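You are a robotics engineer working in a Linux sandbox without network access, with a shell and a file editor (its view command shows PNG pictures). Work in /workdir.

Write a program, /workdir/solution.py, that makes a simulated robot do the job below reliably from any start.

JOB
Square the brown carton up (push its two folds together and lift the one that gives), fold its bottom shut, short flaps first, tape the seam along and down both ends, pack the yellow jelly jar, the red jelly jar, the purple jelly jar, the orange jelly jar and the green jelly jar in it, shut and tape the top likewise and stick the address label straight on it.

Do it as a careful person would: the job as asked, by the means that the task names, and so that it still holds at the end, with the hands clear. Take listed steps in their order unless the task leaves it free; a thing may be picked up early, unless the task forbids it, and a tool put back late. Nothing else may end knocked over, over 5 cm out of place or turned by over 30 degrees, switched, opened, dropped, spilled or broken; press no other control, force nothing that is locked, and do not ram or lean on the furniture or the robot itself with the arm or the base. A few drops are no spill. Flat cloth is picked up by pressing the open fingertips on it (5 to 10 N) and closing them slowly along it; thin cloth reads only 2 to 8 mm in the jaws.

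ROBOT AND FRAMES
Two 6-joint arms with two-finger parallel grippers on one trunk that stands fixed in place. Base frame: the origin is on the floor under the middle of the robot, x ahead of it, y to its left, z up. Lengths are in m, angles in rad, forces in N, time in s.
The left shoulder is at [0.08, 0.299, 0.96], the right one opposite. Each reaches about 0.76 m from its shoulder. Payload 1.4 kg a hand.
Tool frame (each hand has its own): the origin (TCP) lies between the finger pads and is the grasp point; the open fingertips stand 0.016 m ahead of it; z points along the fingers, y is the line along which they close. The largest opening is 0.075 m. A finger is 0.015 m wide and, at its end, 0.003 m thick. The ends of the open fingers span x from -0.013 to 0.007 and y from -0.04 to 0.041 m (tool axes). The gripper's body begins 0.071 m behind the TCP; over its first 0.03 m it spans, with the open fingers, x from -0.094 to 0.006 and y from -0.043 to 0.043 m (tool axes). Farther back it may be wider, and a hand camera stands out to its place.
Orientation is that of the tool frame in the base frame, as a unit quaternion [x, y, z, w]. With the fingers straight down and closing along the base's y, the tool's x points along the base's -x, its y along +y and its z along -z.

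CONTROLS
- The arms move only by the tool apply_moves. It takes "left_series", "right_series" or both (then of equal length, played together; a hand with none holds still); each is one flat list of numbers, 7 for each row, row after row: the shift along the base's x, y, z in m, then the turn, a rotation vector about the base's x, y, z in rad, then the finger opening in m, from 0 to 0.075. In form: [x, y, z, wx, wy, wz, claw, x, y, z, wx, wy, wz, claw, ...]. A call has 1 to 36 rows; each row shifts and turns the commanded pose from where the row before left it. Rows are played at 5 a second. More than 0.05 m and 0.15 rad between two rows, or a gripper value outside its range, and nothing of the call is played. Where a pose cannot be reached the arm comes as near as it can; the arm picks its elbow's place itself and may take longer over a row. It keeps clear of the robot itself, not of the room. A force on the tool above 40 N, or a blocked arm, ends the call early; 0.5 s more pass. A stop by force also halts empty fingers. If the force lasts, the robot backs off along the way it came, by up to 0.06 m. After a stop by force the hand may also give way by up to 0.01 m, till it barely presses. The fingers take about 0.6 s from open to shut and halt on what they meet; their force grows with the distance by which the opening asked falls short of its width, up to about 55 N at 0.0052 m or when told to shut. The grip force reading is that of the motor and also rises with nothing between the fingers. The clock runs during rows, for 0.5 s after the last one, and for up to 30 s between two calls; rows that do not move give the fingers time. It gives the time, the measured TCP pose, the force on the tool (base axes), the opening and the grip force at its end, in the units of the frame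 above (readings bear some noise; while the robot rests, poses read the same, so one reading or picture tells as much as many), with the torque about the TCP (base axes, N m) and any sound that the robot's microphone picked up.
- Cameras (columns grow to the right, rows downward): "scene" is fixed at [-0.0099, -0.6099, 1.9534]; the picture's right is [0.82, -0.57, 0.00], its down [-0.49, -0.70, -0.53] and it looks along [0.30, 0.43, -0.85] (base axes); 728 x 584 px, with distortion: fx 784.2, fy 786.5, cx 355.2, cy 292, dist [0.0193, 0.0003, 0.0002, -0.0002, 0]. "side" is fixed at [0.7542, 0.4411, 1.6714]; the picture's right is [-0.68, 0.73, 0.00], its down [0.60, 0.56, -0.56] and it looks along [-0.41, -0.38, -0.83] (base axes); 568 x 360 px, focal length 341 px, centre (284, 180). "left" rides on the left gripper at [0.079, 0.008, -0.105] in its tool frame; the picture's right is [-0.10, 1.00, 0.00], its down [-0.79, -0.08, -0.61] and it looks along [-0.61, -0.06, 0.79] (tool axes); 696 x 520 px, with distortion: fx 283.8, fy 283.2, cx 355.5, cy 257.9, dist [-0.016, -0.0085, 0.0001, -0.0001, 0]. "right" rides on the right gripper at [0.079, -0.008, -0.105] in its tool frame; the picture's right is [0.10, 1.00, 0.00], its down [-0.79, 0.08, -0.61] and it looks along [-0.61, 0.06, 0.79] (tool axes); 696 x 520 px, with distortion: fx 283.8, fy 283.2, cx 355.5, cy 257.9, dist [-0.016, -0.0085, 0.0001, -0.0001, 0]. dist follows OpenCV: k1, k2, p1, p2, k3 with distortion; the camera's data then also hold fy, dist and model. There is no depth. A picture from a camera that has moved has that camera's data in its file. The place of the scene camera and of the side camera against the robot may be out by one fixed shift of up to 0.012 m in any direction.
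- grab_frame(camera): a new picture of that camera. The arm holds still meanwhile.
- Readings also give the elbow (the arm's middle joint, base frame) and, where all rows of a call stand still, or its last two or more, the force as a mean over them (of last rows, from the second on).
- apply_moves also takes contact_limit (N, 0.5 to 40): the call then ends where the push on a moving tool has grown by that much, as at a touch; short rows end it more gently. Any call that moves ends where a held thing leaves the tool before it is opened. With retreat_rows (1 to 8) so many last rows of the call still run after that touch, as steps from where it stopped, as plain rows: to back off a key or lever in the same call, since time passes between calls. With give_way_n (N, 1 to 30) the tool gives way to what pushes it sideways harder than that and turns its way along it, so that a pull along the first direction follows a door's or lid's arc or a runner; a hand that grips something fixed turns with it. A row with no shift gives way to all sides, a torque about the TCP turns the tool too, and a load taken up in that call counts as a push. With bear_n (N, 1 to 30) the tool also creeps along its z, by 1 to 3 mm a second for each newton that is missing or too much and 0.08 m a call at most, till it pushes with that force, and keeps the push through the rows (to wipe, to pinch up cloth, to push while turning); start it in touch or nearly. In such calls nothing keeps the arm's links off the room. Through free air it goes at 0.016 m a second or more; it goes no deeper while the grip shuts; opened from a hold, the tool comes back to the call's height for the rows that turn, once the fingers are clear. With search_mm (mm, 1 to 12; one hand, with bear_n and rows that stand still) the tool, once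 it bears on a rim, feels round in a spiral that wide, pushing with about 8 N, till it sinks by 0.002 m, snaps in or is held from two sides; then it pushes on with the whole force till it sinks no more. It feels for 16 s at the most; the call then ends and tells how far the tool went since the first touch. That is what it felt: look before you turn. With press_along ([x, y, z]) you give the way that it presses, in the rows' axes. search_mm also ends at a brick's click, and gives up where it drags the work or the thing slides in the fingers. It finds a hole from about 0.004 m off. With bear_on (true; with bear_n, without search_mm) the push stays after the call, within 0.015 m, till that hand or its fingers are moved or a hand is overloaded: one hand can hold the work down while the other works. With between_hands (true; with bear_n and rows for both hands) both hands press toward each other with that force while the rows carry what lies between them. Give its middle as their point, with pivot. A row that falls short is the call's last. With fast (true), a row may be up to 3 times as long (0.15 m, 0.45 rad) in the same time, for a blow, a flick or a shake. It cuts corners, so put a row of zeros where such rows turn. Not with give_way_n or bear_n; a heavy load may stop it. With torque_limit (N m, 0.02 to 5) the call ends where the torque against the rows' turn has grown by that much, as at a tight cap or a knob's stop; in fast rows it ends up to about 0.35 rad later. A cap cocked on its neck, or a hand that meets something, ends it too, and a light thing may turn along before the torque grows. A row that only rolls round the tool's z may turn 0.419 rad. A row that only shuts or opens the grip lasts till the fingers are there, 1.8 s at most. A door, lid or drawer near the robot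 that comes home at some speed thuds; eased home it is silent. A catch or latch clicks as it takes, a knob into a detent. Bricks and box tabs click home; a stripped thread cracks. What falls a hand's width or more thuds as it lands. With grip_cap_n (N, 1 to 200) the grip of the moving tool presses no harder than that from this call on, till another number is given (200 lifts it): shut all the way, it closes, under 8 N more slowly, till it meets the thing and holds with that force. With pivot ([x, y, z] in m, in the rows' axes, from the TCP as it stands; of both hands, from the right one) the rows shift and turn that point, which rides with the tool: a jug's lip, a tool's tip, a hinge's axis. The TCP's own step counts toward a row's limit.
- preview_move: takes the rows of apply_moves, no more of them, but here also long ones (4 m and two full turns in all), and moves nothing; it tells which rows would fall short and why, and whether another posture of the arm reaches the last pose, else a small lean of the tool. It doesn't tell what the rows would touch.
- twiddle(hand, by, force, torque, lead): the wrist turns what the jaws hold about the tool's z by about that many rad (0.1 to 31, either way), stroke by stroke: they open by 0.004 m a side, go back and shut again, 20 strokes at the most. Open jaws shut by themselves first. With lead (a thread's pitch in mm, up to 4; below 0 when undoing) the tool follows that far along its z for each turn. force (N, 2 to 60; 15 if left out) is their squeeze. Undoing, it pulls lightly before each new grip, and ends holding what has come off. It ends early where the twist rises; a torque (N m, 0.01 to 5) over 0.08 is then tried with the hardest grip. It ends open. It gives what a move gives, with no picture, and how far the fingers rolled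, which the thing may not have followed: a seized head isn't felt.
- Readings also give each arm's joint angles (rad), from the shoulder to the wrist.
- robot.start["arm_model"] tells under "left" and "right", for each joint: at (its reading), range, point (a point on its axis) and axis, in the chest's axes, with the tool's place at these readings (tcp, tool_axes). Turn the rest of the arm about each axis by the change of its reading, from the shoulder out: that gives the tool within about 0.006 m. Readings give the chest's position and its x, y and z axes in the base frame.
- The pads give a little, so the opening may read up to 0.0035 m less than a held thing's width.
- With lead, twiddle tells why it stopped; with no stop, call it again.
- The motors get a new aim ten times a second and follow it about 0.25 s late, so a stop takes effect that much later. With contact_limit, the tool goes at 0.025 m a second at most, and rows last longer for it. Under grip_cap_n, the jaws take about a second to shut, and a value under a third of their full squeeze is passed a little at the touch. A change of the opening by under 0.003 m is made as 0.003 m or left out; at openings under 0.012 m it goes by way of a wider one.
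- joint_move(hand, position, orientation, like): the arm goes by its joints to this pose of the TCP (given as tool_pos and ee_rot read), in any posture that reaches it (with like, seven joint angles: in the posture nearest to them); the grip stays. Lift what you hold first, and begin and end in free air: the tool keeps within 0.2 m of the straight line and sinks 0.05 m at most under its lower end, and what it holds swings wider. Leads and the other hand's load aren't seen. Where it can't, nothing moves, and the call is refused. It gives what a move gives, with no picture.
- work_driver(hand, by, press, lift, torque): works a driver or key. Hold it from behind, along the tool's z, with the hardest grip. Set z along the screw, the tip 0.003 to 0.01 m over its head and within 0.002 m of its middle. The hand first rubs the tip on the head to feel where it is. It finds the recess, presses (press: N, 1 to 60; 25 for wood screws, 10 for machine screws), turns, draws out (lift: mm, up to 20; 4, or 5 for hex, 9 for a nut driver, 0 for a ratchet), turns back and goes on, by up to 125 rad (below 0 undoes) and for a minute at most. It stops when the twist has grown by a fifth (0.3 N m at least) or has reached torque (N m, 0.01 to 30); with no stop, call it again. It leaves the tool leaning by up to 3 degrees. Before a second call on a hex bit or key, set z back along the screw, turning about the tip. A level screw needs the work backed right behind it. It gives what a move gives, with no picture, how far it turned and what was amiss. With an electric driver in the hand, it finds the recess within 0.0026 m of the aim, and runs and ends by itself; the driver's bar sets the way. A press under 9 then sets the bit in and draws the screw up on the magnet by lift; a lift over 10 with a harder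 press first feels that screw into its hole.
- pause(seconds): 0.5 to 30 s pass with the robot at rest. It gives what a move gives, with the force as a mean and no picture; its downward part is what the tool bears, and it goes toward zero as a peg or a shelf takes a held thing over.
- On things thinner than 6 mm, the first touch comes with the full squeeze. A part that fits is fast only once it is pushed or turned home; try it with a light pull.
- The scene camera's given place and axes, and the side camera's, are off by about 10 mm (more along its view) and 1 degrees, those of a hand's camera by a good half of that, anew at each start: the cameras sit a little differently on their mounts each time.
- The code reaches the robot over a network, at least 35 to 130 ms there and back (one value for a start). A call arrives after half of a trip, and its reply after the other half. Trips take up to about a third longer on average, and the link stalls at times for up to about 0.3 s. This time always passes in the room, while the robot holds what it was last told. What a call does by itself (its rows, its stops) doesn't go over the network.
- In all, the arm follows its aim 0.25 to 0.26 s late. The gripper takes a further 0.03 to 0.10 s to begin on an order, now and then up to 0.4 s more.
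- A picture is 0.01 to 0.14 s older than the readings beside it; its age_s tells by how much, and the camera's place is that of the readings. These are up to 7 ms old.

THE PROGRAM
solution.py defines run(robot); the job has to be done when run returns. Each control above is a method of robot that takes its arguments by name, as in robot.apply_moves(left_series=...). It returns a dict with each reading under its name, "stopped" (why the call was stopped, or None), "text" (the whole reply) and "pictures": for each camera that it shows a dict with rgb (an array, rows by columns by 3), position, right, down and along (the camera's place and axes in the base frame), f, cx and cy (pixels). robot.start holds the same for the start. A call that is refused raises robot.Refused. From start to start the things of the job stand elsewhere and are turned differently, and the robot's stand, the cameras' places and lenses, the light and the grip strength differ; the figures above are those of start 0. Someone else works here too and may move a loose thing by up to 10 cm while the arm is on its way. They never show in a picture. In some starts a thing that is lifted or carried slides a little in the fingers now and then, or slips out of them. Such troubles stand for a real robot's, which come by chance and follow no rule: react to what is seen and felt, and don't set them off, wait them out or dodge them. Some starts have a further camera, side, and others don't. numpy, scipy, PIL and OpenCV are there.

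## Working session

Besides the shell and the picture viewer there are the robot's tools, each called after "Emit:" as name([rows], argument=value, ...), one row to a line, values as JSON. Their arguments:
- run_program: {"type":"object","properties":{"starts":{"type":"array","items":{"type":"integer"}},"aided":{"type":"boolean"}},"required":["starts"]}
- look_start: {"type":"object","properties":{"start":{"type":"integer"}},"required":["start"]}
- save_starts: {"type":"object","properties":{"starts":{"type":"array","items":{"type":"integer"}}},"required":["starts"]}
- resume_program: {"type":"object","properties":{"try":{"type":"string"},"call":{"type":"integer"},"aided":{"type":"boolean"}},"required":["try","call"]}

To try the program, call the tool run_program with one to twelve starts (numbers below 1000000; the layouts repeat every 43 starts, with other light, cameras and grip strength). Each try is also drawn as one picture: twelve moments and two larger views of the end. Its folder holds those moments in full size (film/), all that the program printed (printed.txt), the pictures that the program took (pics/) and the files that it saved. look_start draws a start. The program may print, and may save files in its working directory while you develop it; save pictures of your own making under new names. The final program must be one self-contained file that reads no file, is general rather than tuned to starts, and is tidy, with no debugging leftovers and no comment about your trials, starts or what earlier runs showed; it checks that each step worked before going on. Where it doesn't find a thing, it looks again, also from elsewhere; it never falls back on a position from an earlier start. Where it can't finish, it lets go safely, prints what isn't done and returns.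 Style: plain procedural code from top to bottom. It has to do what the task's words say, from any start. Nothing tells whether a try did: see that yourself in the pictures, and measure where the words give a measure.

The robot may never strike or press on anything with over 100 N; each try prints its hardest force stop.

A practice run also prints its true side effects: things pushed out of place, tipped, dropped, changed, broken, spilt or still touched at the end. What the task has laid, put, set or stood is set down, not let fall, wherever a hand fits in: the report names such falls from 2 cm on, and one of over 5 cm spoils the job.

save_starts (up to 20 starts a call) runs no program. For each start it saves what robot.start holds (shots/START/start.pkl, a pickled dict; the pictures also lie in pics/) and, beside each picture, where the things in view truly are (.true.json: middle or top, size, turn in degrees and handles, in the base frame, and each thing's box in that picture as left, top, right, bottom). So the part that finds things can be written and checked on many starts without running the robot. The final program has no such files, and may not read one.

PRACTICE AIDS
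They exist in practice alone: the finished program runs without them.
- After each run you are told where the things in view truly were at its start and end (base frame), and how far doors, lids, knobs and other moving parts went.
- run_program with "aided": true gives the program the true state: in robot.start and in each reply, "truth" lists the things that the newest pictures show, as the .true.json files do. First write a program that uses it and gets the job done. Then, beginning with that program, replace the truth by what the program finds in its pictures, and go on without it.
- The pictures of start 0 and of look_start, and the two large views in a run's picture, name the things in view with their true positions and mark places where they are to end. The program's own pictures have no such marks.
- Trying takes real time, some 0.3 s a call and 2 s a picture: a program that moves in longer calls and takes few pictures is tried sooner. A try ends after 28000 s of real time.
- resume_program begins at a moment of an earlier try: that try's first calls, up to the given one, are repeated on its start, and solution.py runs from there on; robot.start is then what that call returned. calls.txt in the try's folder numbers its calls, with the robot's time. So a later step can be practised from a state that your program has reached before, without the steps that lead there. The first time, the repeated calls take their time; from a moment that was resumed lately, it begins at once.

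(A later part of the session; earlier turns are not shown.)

View /workdir/v/m.png

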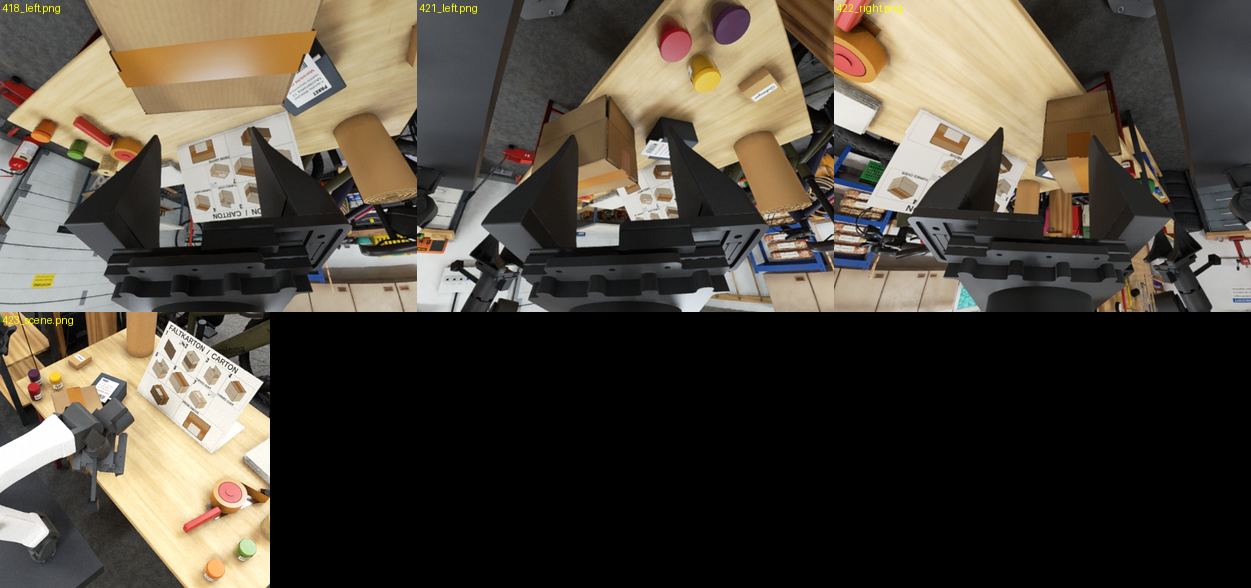

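```bash
cd /workdir && wc -l src/* && cat src/a_base.py src/b_motion.py src/c_room.py
```

```text
   247 src/a_base.py
   289 src/b_motion.py
   103 src/c_room.py
    37 src/d_carton.py
   174 src/e_see.py
   191 src/f_find.py
    59 src/g_plan.py
    81 src/h_look.py
   202 src/i_open.py
   230 src/j_close.py
    80 src/k_carry.py
   222 src/l_tape.py
    37 src/m_turn.py
   154 src/n_jars.py
    77 src/o_label.py
   145 src/p_job.py
  2328 total
from contextlib import suppress
from types import SimpleNamespace

import cv2
import numpy as np
from scipy import ndimage
from scipy.linalg import block_diag
from scipy.optimize import least_squares
from scipy.sparse import coo_matrix
from scipy.sparse.csgraph import connected_components
from scipy.spatial.distance import cdist
from scipy.spatial.transform import Rotation

LEFT, RIGHT, SCENE = "left", "right", "scene"
HANDS = (LEFT, RIGHT)
SIDE, OTHER = {LEFT: 1.0, RIGHT: -1.0}, {LEFT: RIGHT, RIGHT: LEFT}
EX, EY, EZ = np.eye(3)
rad = np.radians


# ---------------------------------------------------------------- small geometry

def vec(*values):
    return np.array(values, float)


def unit(v):
    return np.asarray(v, float) / np.linalg.norm(v)


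def turn(rotvec):
    return Rotation.from_rotvec(rotvec).as_matrix()


def rotvec(R):
    return Rotation.from_matrix(R).as_rotvec()


def rot_x(a):
    c, s = np.cos(a), np.sin(a)
    return np.array([[1, 0, 0], [0, c, -s], [0, s, c]])


def rot_y(a):
    c, s = np.cos(a), np.sin(a)
    return np.array([[c, 0, s], [0, 1, 0], [-s, 0, c]])


def rot_z(a):
    c, s = np.cos(a), np.sin(a)
    return np.array([[c, -s, 0], [s, c, 0], [0, 0, 1]])


def yaw_of(R):
    return np.degrees(np.arctan2(R[1, 0], R[0, 0]))


def tool_axes(z, x):
    """Tool orientation with the fingers along z and the camera's side toward x."""
    z = unit(z)
    x = unit(np.asarray(x, float) - z * np.dot(x, z))
    return np.column_stack([x, np.cross(z, x), z])


def pointing(yaw=0.0, tilt=0.0, roll=0.0):
    """Fingers down, tilted outward along the heading yaw, then rolled (degrees)."""
    return rot_z(rad(yaw)) @ rot_y(-rad(tilt)) @ np.diag([-1.0, 1.0, -1.0]) @ rot_z(-rad(roll))


# ---------------------------------------------------------------- arm kinematics
# Joints: base yaw, shoulder, elbow, wrist pitch, wrist yaw, roll.

ARM_BASE = {LEFT: vec(0.06, 0.3, 0.96), RIGHT: vec(0.06, -0.3, 0.96)}
SHOULDER, UPPER_ARM, FOREARM, WRIST = 0.02, 0.264, vec(0.245, 0, 0.06), 0.074
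WRIST_TO_TCP = vec(0.044, 0, 0.1663)
TOOL_AT_ZERO = rot_y(np.pi / 2)
JOINT_LOW = vec(-2.5, -1.536, 0.035, -1.536, -1.536, -2.059)
JOINT_HIGH = vec(2.5, 2.059, 3.054, 1.536, 1.536, 2.059)
BACKLASH = rad([0.135, 0, 0, 0, 0.03, 0.035])
STIFFNESS, LEVERS = vec(80, 80, 80, 10, 10, 10), vec(0.6, 0.6, 0.55, 0.26, 0.19, 0.08)
FLEX = rad([0.03, 0.03, 0.025, 0.25, 0.65, 0.3])
MOST_GIVE = 0.095
WIDE, TIP, NO_PUSH, NO_LOAD = 0.075, vec(0, 0, 0.016), np.zeros(6), (0.0, np.zeros(3))


def links(hand, q):
    """Shoulder, elbow and wrist with the axes of the links that follow them, then the tool's pose."""
    A = rot_z(q[0])
    shoulder, upper = ARM_BASE[hand] + A[:, 0] * SHOULDER, A @ rot_y(q[1])
    elbow, fore = shoulder + upper[:, 2] * UPPER_ARM, upper @ rot_y(q[2] - np.pi / 2)
    wrist, last = elbow + fore @ FOREARM, fore @ rot_y(q[3])
    R = last @ rot_z(q[4]) @ rot_x(q[5]) @ TOOL_AT_ZERO
    return (shoulder, upper), (elbow, fore), (wrist, last), (wrist + last[:, 0] * WRIST + R @ WRIST_TO_TCP, R)


def forward(hand, q):
    return links(hand, q)[3]


def inverse(hand, p, R):
    """Joint angles for a pose, and by how much the arm could still stretch."""
    w = p - R @ WRIST_TO_TCP - ARM_BASE[hand]
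    yaw = np.arctan2(w[1], w[0])
    M = rot_z(-yaw) @ R @ TOOL_AT_ZERO.T
    side = np.arcsin(np.clip(M[1, 0], -1, 1))
    pitch = (np.arctan2(-M[2, 0], M[0, 0]) + np.pi / 2) % (2 * np.pi) - np.pi / 2
    N = (rot_y(pitch) @ rot_z(side)).T @ M
    out = np.hypot(w[0], w[1]) - WRIST * np.cos(pitch) - SHOULDER
    up = w[2] + WRIST * np.sin(pitch)
    a, b, d = UPPER_ARM, np.linalg.norm(FOREARM), np.hypot(out, up)
    shoulder = np.pi / 2 - np.arctan2(up, out) - np.arccos(np.clip((a * a + d * d - b * b) / (2 * a * d), -1, 1))
    elbow = np.arccos(np.clip((d * d - a * a - b * b) / (2 * a * b), -1, 1)) + np.arctan2(FOREARM[2], FOREARM[0])
    q = vec(yaw, shoulder, elbow, pitch - shoulder - elbow + np.pi / 2, side, np.arctan2(N[2, 1], N[1, 1]))
    return q, a + b - d


def joint_readings(hand, reply):
    j, s = reply[hand + "_joint angles"], SIDE[hand]
    return vec(-s * j[0], j[1], j[3], j[4], s * (j[5] - np.pi / 2), -s * j[6])


def sag(q):
    """How far the links hang behind their motors under the arm's own weight."""
    forearm = q[1] + q[2] - np.pi / 2
    pitch = forearm + q[3]
    on_yaw = -0.48 * np.sin(pitch) * np.sin(q[4])
    on_pitch = np.cos(pitch) * (1.14 + 0.48 * np.cos(q[4]))
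    on_elbow = on_pitch + 20.3 * (rot_y(forearm) @ FOREARM)[0]
    on_shoulder = on_elbow + 8.5 * np.sin(q[1])
    return rad([0, 0.3 + 0.03 * on_shoulder, 0.15 + 0.025 * on_elbow, 0.25 * on_pitch + 0.15 * np.tanh(on_pitch / 0.03),
                0.65 * on_yaw + 0.06 * np.tanh(on_yaw / 0.03), 0])


# ---------------------------------------------------------------- cameras

def lens(picture):
    K = np.array([[picture["f"], 0, picture["cx"]], [0, picture.get("fy", picture["f"]), picture["cy"]], [0, 0, 1]])
    return K, np.array(picture.get("dist", np.zeros(5)), float)


def camera_axes(picture):
    return Rotation.from_matrix(np.column_stack([picture["right"], picture["down"], picture["along"]])).as_matrix()


def normalised(picture, pixels):
    K, dist = lens(picture)
    xy = cv2.undistortPoints(np.asarray(pixels, float).reshape(-1, 1, 2), K, dist).reshape(-1, 2)
    return np.column_stack([xy, np.ones(len(xy))])


def features(picture):
    grey = cv2.createCLAHE(2.0, (6, 6)).apply(cv2.cvtColor(picture["rgb"], cv2.COLOR_RGB2GRAY))
    mask = np.full(grey.shape, 255, np.uint8)
    fingers = np.array([[-105, -55], [-55, -55], [-60, 100], [50, 100], [45, -55], [95, -55],
                        [235, 110], [205, 400], [-235, 400], [-255, 110]])
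    cv2.fillPoly(mask, [(fingers * picture["f"] / 284 + [picture["cx"], picture["cy"]]).astype(np.int32)], 0)
    points, descriptors = cv2.SIFT_create(1800, contrastThreshold=0.02).detectAndCompute(grey, mask)
    if len(points) < 10:
        return np.zeros((0, 3)), np.zeros((0, 128), np.float32)
    return normalised(picture, [k.pt for k in points]), np.sqrt(descriptors / descriptors.sum(1, keepdims=True))


def matches(a, b):
    """Index pairs of the features that two pictures share and that fit one rigid motion."""
    if min(len(a[0]), len(b[0])) < 10:
        return []
    likeness = a[1] @ b[1].T
    rows, best = np.arange(len(likeness)), likeness.argmax(1)
    mutual = likeness.argmax(0)[best] == rows
    first = likeness[rows, best].copy()
    likeness[rows, best] = 0
    keep = np.flatnonzero(mutual & (1 - first < 0.6 * (1 - likeness.max(1))))
    if len(keep) < 15:
        return []
    _, fits = cv2.findEssentialMat(a[0][keep, :2], b[0][best[keep], :2], np.eye(3), cv2.RANSAC, 0.999, 0.003, 400)
    if fits is None or fits.sum() < 12:
        return []
    return [(k, best[k]) for k in keep[fits[:, 0] > 0]]


def tracks(views):
    """For each feature seen in several views: its ray in each view, and which views show it."""
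    found = [features(v) for v in views]
    first = np.cumsum([0] + [len(f[0]) for f in found])
    links = np.array([(first[i] + a, first[j] + b) for i in range(len(views)) for j in range(i)
                      for a, b in matches(found[i], found[j])], int).reshape(-1, 2)
    count, track = connected_components(coo_matrix((np.ones(len(links)), links.T), (first[-1], first[-1])), False)
    view = np.repeat(np.arange(len(views)), np.diff(first))
    rays, seen = np.ones((count, len(views), 3)), np.zeros((count, len(views)), int)
    rays[track, view] = np.vstack([f[0] for f in found])
    np.add.at(seen, (track, view), 1)
    keep = (seen.max(1) == 1) & (seen.sum(1) >= 2)
    return rays[keep], seen[keep] > 0


def hand_camera_pose(view, errors):
    """True place and axes of a hand's camera, given that arm's twelve errors."""
    q = view["joints"]
    p, R = forward(view["hand"], q + sag(q) + view["slack"] + errors[:6])
    return p + R @ (view["mount"][0] + errors[6:9]), R @ turn(errors[9:12]) @ view["mount"][1]


def solve_errors(views):
    """Bundle adjustment: the joint offsets and camera mounts under which all shared features line up."""
    n = len(views)
    rays, seen = tracks(views)
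    spread = np.r_[np.tile(np.r_[rad([2, 0.2, 0.2, 4, 4, 3]), [0.004] * 3, rad([0.5] * 3)], 2),
                   np.tile([0.0003] * 3 + [0.001] * 3, n)]

    def poses(x):
        out = [hand_camera_pose(v, x[:12] if v["hand"] == LEFT else x[12:24]) for v in views]
        own = x[24:].reshape(n, 6)
        return np.array([c for c, _ in out]) + own[:, :3], turn(own[:, 3:]) @ np.array([A for _, A in out])

    x = np.zeros(len(spread))
    for step, scale in enumerate(np.repeat([20, 8, 3, 1.5, 1.0, 0.7, 0.7], 4)):
        place, axes = poses(x)
        if step <= 16 and step % 4 == 0:
            d = np.einsum("nij,pnj->pni", axes, rays / np.linalg.norm(rays, axis=2, keepdims=True))
            across = (np.eye(3) - d[..., None] * d[..., None, :]) * seen[..., None, None]
            points = np.linalg.solve(across.sum(1) + 1e-9 * np.eye(3), (across @ place[..., None]).sum(1))[..., 0]
        offset = points[:, None] - place
        local = np.einsum("nji,pnj->pni", axes, offset)
        depth = np.maximum(local[..., 2:], 0.05)
        miss = 284 * (local[..., :2] / depth - rays[..., :2])
        size = np.linalg.norm(miss, axis=2)
        ahead = ~(seen & (local[..., 2] < 0.08)).any(1, keepdims=True)
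        w = seen * ahead / np.hypot(scale, size)
        by_point = 284 * (w[..., None] / depth)[..., None] * (
            axes.transpose(0, 2, 1)[:, :2] - (local[..., :2] / depth)[..., None] * axes[:, None, :, 2])
        by_pose = np.concatenate([-by_point, np.cross(by_point, offset[:, :, None])], 3)
        miss *= w[..., None]
        slack = np.linalg.inv(np.einsum("pnki,pnkj->pij", by_point, by_point) + 0.25 * np.eye(3))
        shared = np.einsum("pnki,pnkj->pnij", by_pose, by_point).reshape(len(rays), 6 * n, 3)
        pull = np.einsum("pnki,pnk->pi", by_point, miss)
        H = block_diag(*np.einsum("pnki,pnkj->nij", by_pose, by_pose)) - np.tensordot(shared @ slack, shared, ([0, 2], [0, 2]))
        g = np.einsum("pnki,pnk->ni", by_pose, miss).ravel() - np.einsum("pai,pi->a", shared @ slack, pull)
        chain = np.eye(6 * n, len(x), 24)
        for k in range(24):
            p, A = poses(x + 1e-5 * (np.arange(len(x)) == k))
            chain[:, k] = np.column_stack([p - place, rotvec(A @ axes.transpose(0, 2, 1))]).ravel() / 1e-5
        H = chain.T @ H @ chain + np.diag(spread ** -2)
        dx = -np.linalg.solve(H, chain.T @ g + x / spread ** 2)
        x += dx
        points -= np.einsum("pij,pj->pi", slack, pull + np.einsum("pai,a->pi", shared, chain @ dx))
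    fits = seen & ahead & (size < 1.0)
    return {LEFT: x[:12], RIGHT: x[12:24]}, np.linalg.inv(H)[:24, :24], points[fits.sum(1) >= 3]


# ---------------------------------------------------------------- moving the arms
# Poses are given as they truly are; the arm's errors are taken out on the way to the robot.

S = SimpleNamespace()


class Trouble(Exception):
    """A step did not work."""


def begin(robot):
    S.robot, S.reply, S.box, S.things = robot, robot.start, None, {}
    S.errors = {LEFT: np.zeros(12), RIGHT: np.zeros(12), SCENE: np.zeros(6)}
    S.joints = {h: joint_readings(h, S.reply) for h in HANDS}
    S.slack = {h: np.zeros(6) for h in HANDS}
    S.trim = {h: np.zeros(6) for h in HANDS}
    S.load = {h: NO_LOAD for h in HANDS}
    S.held = {h: balls() for h in HANDS}
    S.grip = {h: None for h in HANDS}
    S.adrift, S.swaying, S.taken_from, S.packed, S.untaped = set(), False, {}, {h: [] for h in HANDS}, set(HANDS)
    S.aim = {h: (None, None, WIDE, NO_PUSH) for h in HANDS}
    S.command = {h: read_pose(h) for h in HANDS}
    S.aim = {h: (*where(h), min(opening(h), WIDE), NO_PUSH) for h in HANDS}


def call(name, **arguments):
    if name == "grab_frame" and S.swaying:
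        call("pause", seconds=0.5)
    try:
        reply = getattr(S.robot, name)(**arguments)
    except S.robot.Refused as refusal:
        raise Trouble(f"the robot refused a call ({refusal})")
    S.swaying = name in ("apply_moves", "joint_move")
    S.reply = {**S.reply, **reply} if name == "grab_frame" else reply
    for h in HANDS:
        q = joint_readings(h, S.reply)
        S.slack[h] = np.clip(S.slack[h] - (q - S.joints[h]), -BACKLASH, BACKLASH)
        S.joints[h] = q
    return reply


def read_pose(hand):
    return np.array(S.reply[hand + "_tool_pos"]), Rotation.from_quat(S.reply[hand + "_ee_rot"]).as_matrix()


def where(hand):
    q = S.joints[hand]
    return forward(hand, q + sag(q) + S.slack[hand] + S.errors[hand][:6] - FLEX * torques(hand, q, S.aim[hand][3]))


def opening(hand):
    return S.reply[hand + "_opening"]


def holds(hand, least, most):
    return least < opening(hand) < most and S.reply[hand + "_gripper_force"] > 10


def holds_flap(hand):
    return holds(hand, 0.001, 0.007)


def busy(hand):
    return S.grip[hand] or S.aim[hand][3].any() or holds_flap(hand)


def force(hand):
    return np.array(S.reply.get(hand + "_mean force", S.reply[hand + "_ft_force"]))


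def motor_angles(hand, p, R):
    q, stretch = inverse(hand, p, R)
    return q - sag(q) - S.errors[hand][:6], stretch


def reserve(hand, p, R):
    """Least distance of any joint from its limit at this pose; below zero it is out of reach."""
    q, stretch = motor_angles(hand, p, R)
    return min((q - JOINT_LOW).min(), (JOINT_HIGH - q).min(), 8 * stretch)


def reachable(hand, waypoint):
    """The waypoint, turned about the fingertips or the held thing as far as the joints' limits need it."""
    p, R, *rest = waypoint
    if reserve(hand, p, R) > 0.03:
        return waypoint
    spot = S.grip[hand].p if S.grip[hand] else TIP
    low, high = np.maximum(JOINT_LOW + 0.04, (-3, -3, 0.54, -3, -3, -3)), JOINT_HIGH - 0.04

    def reached(q):
        return forward(hand, q + sag(q) + S.errors[hand][:6])

    def shortfall(q):
        place, axes = reached(q)
        return np.r_[place - p + (axes - R) @ spot, 0.01 * rotvec(axes @ R.T)]

    best = least_squares(shortfall, np.clip(motor_angles(hand, p, R)[0], low, high), bounds=(low, high))
    if np.linalg.norm(best.fun) > 0.012:
        raise Trouble(f"a place is out of the {hand} arm's reach")
    return *reached(best.x), *rest


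def jacobian(hand, q):
    """Motion of the fingertips and turn of the hand per joint."""
    p, R = forward(hand, q)
    moved = [forward(hand, q + 1e-5 * d) for d in np.eye(6)]
    return np.column_stack([np.r_[p1 - p + (R1 - R) @ TIP, rotvec(R1 @ R.T)] for p1, R1 in moved]) / 1e-5


def torques(hand, q, push):
    """What the joints exert to push with the fingertips and to bear the hand's load."""
    weight, middle = S.load[hand]
    lever = forward(hand, q)[1] @ (middle - TIP)
    return jacobian(hand, q).T @ (push + weight * np.r_[EZ, np.cross(lever, EZ)])


def command_for(hand, p, R, push):
    """The pose to command so that the soft arm rests at p, R while it exerts push."""
    q = motor_angles(hand, p, R)[0]
    if push.any() or S.load[hand][0]:
        give = torques(hand, q, push) * (1 / STIFFNESS + FLEX)
        q = q + give / max(1, np.linalg.norm(jacobian(hand, q)[:3] @ give) / MOST_GIVE)
    return forward(hand, np.clip(q + S.trim[hand], JOINT_LOW, JOINT_HIGH))


def pose(hand, p=None, R=None, claw=None, push=None):
    """A waypoint; what is left out stays as the hand is aimed now."""
    if push is not None and len(push) == 3:
        push = np.r_[push, 0, 0, 0]
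    return tuple(old if new is None else new for old, new in zip(S.aim[hand], (p, R, claw, push)))


def blend(a, b, share):
    return a[0] + share * (b[0] - a[0]), turn(share * rotvec(b[1] @ a[1].T)) @ a[1]


def between(a, b, share):
    return *blend(a, b, share), b[2], a[3] + share * (b[3] - a[3])


def rows_along(paths, speed):
    """Rows for hands that pass their waypoints together, at speed m/s."""
    rows, last = {h: [] for h in paths}, {h: S.aim[h] for h in paths}
    for k in range(max(map(len, paths.values()))):
        goal = {h: reachable(h, path[min(k, len(path) - 1)]) for h, path in paths.items()}
        count = max(max(np.linalg.norm(goal[h][0] - last[h][0]) / (speed / 5), np.linalg.norm(goal[h][3] - last[h][3]) / 3,
                        np.linalg.norm(rotvec(goal[h][1] @ last[h][1].T)) / min(0.13, 0.05 + speed / 2)) for h in paths)
        count = max(1, int(np.ceil(count - 1e-6)))
        for h in paths:
            rows[h] += [between(last[h], goal[h], (i + 1) / count) for i in range(count)]
        last = goal
    return rows


def aim_here(hand):
    """Aims the hand where it is, and gives the command that keeps it there."""
    S.trim[hand], S.aim[hand] = np.zeros(6), (*where(hand), S.aim[hand][2], NO_PUSH)
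    return command_for(hand, *S.aim[hand][:2], NO_PUSH)


def play(rows):
    for first in range(0, len(next(iter(rows.values()))), 36):
        series, commands = {}, {}
        for h in rows:
            commands[h], numbers = [S.command[h]], []
            for p, R, claw, push in rows[h][first:first + 36]:
                (p0, R0), (p1, R1) = commands[h][-1], command_for(h, p, R, push)
                share = 1 / max(1, np.linalg.norm(p1 - p0) / 0.049, np.linalg.norm(rotvec(R1 @ R0.T)) / 0.148)
                shift, spin = share * (p1 - p0), share * rotvec(R1 @ R0.T)
                commands[h].append((p0 + shift, turn(spin) @ R0))
                numbers += [*shift, *spin, np.clip(claw, 0, WIDE)]
            series[h + "_series"] = [float(v) for v in numbers]
        stopped = call("apply_moves", **series)["stopped"]
        for h in rows:
            S.command[h], S.aim[h] = commands[h][-1], rows[h][:first + 36][-1]
            if any(key.startswith(h + " hand out of reach") for key in S.reply):
                S.adrift.add(h)
        if stopped:
            for h in HANDS:
                S.adrift.add(h)
                S.command[h] = aim_here(h)
            raise Trouble(f"a move was stopped ({stopped})")


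def move_both(paths, speed=0.2):
    play(rows_along(paths, speed))


def together(*steps, speed):
    move_both({h: [step[h] for step in steps] for h in HANDS}, speed)


def move(hand, *path, speed=0.2):
    move_both({hand: path}, speed)


def push_with(hand, push):
    move(hand, pose(hand, push=push))


def shift(hand, by, claw=None, speed=0.2):
    move(hand, pose(hand, S.aim[hand][0] + by, claw=claw), speed=speed)


def miss(hand, in_depth=False):
    """By how much the fingertips and the hand's turn fall short of their aim; along its push only if in_depth."""
    (p, R), (goal, axes, _, push) = where(hand), S.aim[hand]
    short = goal - p + (axes - R) @ TIP
    if push[:3].any() and not in_depth:
        short -= unit(push[:3]) * (short @ unit(push[:3]))
    return np.r_[short, rotvec(axes @ R.T)]


def settle(*hands, within=0.0015, most=6, in_depth=False):
    """Nudges the motors, with up to most newtons, until friction and load no longer keep the hands off their aims."""
    for _ in range(5):
        off = [h for h in hands if np.linalg.norm(miss(h, in_depth) * (1, 1, 1, 0.1, 0.1, 0.1)) > within]
        if not off:
            return
        for h in off:
            J = jacobian(h, S.joints[h])
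            trim = S.trim[h] + 0.8 * np.linalg.solve(J.T @ J + 1e-5 * np.eye(6), J.T @ miss(h, in_depth))
            S.trim[h] = trim / max(1, np.max(abs(trim * STIFFNESS) / (most * LEVERS)))
        move_both({h: [S.aim[h]] * 2 for h in off})


def ease(*hands):
    """The hands stay, but push no more."""
    for hand in hands:
        S.trim[hand] = np.zeros(6)
    move_both({h: [pose(h, push=NO_PUSH)] * 2 for h in hands})


def anchor(hand):
    """In free air: makes the robot's commanded pose known again."""
    S.adrift.discard(hand)
    p, R = aim_here(hand)
    with suppress(Trouble):
        call("joint_move", hand=hand, position=p.tolist(), orientation=Rotation.from_matrix(R).as_quat().tolist())
        S.command[hand] = p, R


def look(camera, picture=None):
    """A picture with what is needed to place it."""
    view = dict(picture or call("grab_frame", camera=camera)["pictures"][camera], hand=camera)
    view["smooth"] = cv2.GaussianBlur(view["rgb"].astype(np.float32), (0, 0), 0.7)
    view["arms"] = np.vstack([pose_balls(h, (*where(h), opening(h))) for h in HANDS if h != camera])
    if camera in HANDS:
        q = S.joints[camera]
        p, R = forward(camera, q)
        view.update(joints=q, slack=S.slack[camera] - FLEX * torques(camera, q, S.aim[camera][3]), claw=opening(camera),
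                    mount=(R.T @ (view["position"] - p), R.T @ camera_axes(view)))
    return place_view(view)


def place_view(view):
    errors = S.errors[view["hand"]]
    if view["hand"] in HANDS:
        view["place"], view["axes"] = hand_camera_pose(view, errors)
    else:
        view["place"], view["axes"] = view["position"] + errors[:3], turn(errors[3:]) @ camera_axes(view)
    view["free"] = free_pixels(view)
    return view


# x, y, z of the left hand, its tilt outward, its lean and its roll; the right hand mirrors them.
SURVEY = [(0.29, 0.42, 1.00, -8, 0, -35), (0.29, 0.44, 0.95, 25, -15, 10), (0.43, 0.34, 1.04, 30, -15, -50),
          (0.35, 0.24, 0.95, 35, -35, -90), (0.39, 0.15, 0.97, 10, -30, -70), (0.47, 0.20, 1.02, 27, -5, 80),
          (0.37, 0.27, 0.93, 25, -10, 70), (0.24, 0.23, 0.95, 50, 25, 80), (0.30, 0.22, 1.02, 5, 10, 0)]


def survey_pose(hand, x, y, z, tilt, lean, roll):
    s = SIDE[hand]
    R = rot_z(np.arctan2(s * (y - 0.3), x - 0.06)) @ rot_y(-rad(tilt)) @ rot_x(rad(s * lean)) @ pointing() @ rot_z(rad(s * roll))
    return vec(x, s * y, z), R, WIDE, NO_PUSH


def calibrate():
    """Looks over the table from many sides and learns the arms' errors from the pictures."""
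    views = [look(h, S.robot.start["pictures"][h]) for h in HANDS]
    for entry in SURVEY:
        move_both({h: [survey_pose(h, *entry)] * 2 for h in HANDS})
        views += [look(h) for h in HANDS]
    errors, S.doubt, S.points = solve_errors(views)
    S.errors.update(errors)
    S.aim = {h: (*where(h), WIDE, NO_PUSH) for h in HANDS}
    return [place_view(v) for v in views]


# ---------------------------------------------------------------- keeping clear
# The arms are balls (x, y, z, radius); everything else is boxes (middle, axes, half sizes).

def balls(*rows):
    return np.array(rows, float).reshape(-1, 4)


UPPER_BALLS = balls(*[(0, 0, z, 0.045) for z in (0.09, 0.15, 0.21, 0.264)])
FORE_BALLS = balls(*[(x, 0, 0.06, 0.036) for x in (0.03, 0.08, 0.13, 0.18)])
WRIST_BALLS = balls((0, 0.015, 0, 0.04), (0, -0.015, 0, 0.04), (0.03, 0, 0.06, 0.03), (WRIST, 0, 0.07, 0.04))
PALM_BALLS = balls(*[(x, y, -0.058, 0.02) for x in (-0.01, -0.044, -0.078) for y in (-0.028, 0.028)],
                   *[(-0.044, 0, z, 0.036) for z in (-0.09, -0.125, -0.16, -0.185)],
                   (0.015, 0, -0.112, 0.012), (0.045, 0, -0.112, 0.012), (0.085, 0.01, -0.112, 0.024), (0.085, -0.01, -0.112, 0.024))
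FINGER_BALLS = balls((0, 0.002, 0.011, 0.006), *[(x, 0.006, -0.004, 0.008) for x in (0.001, -0.014, -0.029)],
                     *[(x, 0.01, -0.022, 0.012) for x in (-0.003, -0.027, -0.05)],
                     *[(x, 0.015, -0.039, 0.016) for x in (-0.007, -0.04, -0.074)])
ROBOT_BOXES = [(vec(0, 0, 0.76), np.eye(3), vec(0.15, 0.41, 0.1)), (vec(-0.02, 0, 1.1), np.eye(3), vec(0.1, 0.12, 0.3))]


def placed(group, p, R):
    return np.column_stack([group[:, :3] @ R.T + p, group[:, 3]])


def arm_balls(hand, q, claw):
    finger = FINGER_BALLS + (0, claw / 2, 0, 0)
    tool = np.vstack([PALM_BALLS, finger, finger * (1, -1, 1, 1), S.held[hand]])
    return np.vstack([placed(g, *frame) for g, frame in zip((UPPER_BALLS, FORE_BALLS, WRIST_BALLS, tool), links(hand, q))])


def pose_balls(hand, waypoint):
    return arm_balls(hand, inverse(hand, *waypoint[:2])[0], waypoint[2])


def gaps(group, boxes, others=balls()):
    """For each ball, its distance from the nearest box or other ball."""
    gap = np.full(group.shape[:-1], 1.0)
    for middle, axes, half in boxes:
        out = abs((group[..., :3] - middle) @ axes) - half
        gap = np.minimum(gap, np.linalg.norm(np.maximum(out, 0), axis=-1) + np.minimum(out.max(-1), 0))
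    if len(others):
        apart = cdist(group[..., :3].reshape(-1, 3), others[:, :3]) - others[:, 3]
        gap = np.minimum(gap, apart.min(1).reshape(gap.shape))
    return gap - group[..., 3]


def slab(top, beyond=-1.0):
    return vec(beyond + 1, 0, top - 0.5), np.eye(3), vec(1, 2, 0.5)


def other_arm(hand):
    return pose_balls(OTHER[hand], S.aim[OTHER[hand]])


def route(hand, goal):
    """Joint angles of a short way to the goal on which every part of the arm keeps or gains room."""
    claw = max(goal[2], S.aim[hand][2])
    ends = np.array([inverse(hand, *w[:2])[0] for w in (S.aim[hand], goal)])
    groups = [([slab(S.table + CLUTTER, 0.26), slab(S.table + 0.3, BACK)], balls()), (ROBOT_BOXES, balls()),
              (carton_boxes(), balls()), ([], other_arm(hand))]
    at_ends = np.array([arm_balls(hand, q, claw) for q in ends])
    room_at_ends = [gaps(at_ends, *g) for g in groups]

    def cost(vias):
        corners = np.vstack([ends[0], vias, ends[1]])
        steps = abs(np.diff(corners, axis=0)).max(1)
        way = np.vstack([np.linspace(a, b, 2 + int(d / 0.09))[1:] for a, b, d in zip(corners, corners[1:], steps)])
        swept = np.array([arm_balls(hand, q, claw) for q in way])
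        away = np.linalg.norm(swept[:, None, :, :3] - at_ends[:, :, :3], axis=3)
        outward = np.einsum("nbi,in->nb", swept[:, 12:, :2] - ARM_BASE[hand][:2], [np.cos(way[:, 0]), np.sin(way[:, 0])])
        lack = max(0, (0.06 + swept[:, 12:, 3] - outward).max())
        for group, room in zip(groups, room_at_ends):
            need = np.minimum(0.03, (room - 0.006 + 0.15 * away).min(1))
            lack += max(0, (need - gaps(swept, *group)).max())
        return lack, steps.sum()

    low, high = JOINT_LOW + 0.15 + S.errors[hand][:6], JOINT_HIGH - 0.15 + S.errors[hand][:6]
    best = np.linspace(*ends, 4)[1:3]
    lack, length = cost(best)
    chance = np.random.default_rng(0)
    for attempt in range(600):
        if lack < 0.001 and (attempt == 0 or attempt > 40):
            break
        change = chance.normal(0, chance.choice([0.04, 0.12, 0.35]), (2, 6)) * chance.integers(0, 2, (2, 6))
        trial = np.clip(best + (change[0] if attempt % 3 == 0 else change), low, high)
        result = cost(trial)
        if 100 * result[0] + result[1] < 100 * lack + length:
            best, (lack, length) = trial, result
    if lack > 0.012:
        raise Trouble(f"no free way for the {hand} arm")
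    return np.vstack([ends[0], best, ends[1]])


def travel(hand, goal, speed=0.25):
    """Takes the hand through free air to a pose."""
    if hand in S.adrift:
        anchor(hand)
    corners = route(hand, reachable(hand, goal))
    way = np.vstack([np.linspace(a, b, 2 + int(abs(b - a).max() / 0.12))[1:] for a, b in zip(corners, corners[1:])])
    S.trim[hand] = np.zeros(6)
    claws = np.where(np.arange(len(way)) < len(way) // 2, max(goal[2], S.aim[hand][2]), goal[2])
    move(hand, *[(*forward(hand, q), claw, NO_PUSH) for q, claw in zip(way, claws)], speed=speed)
```

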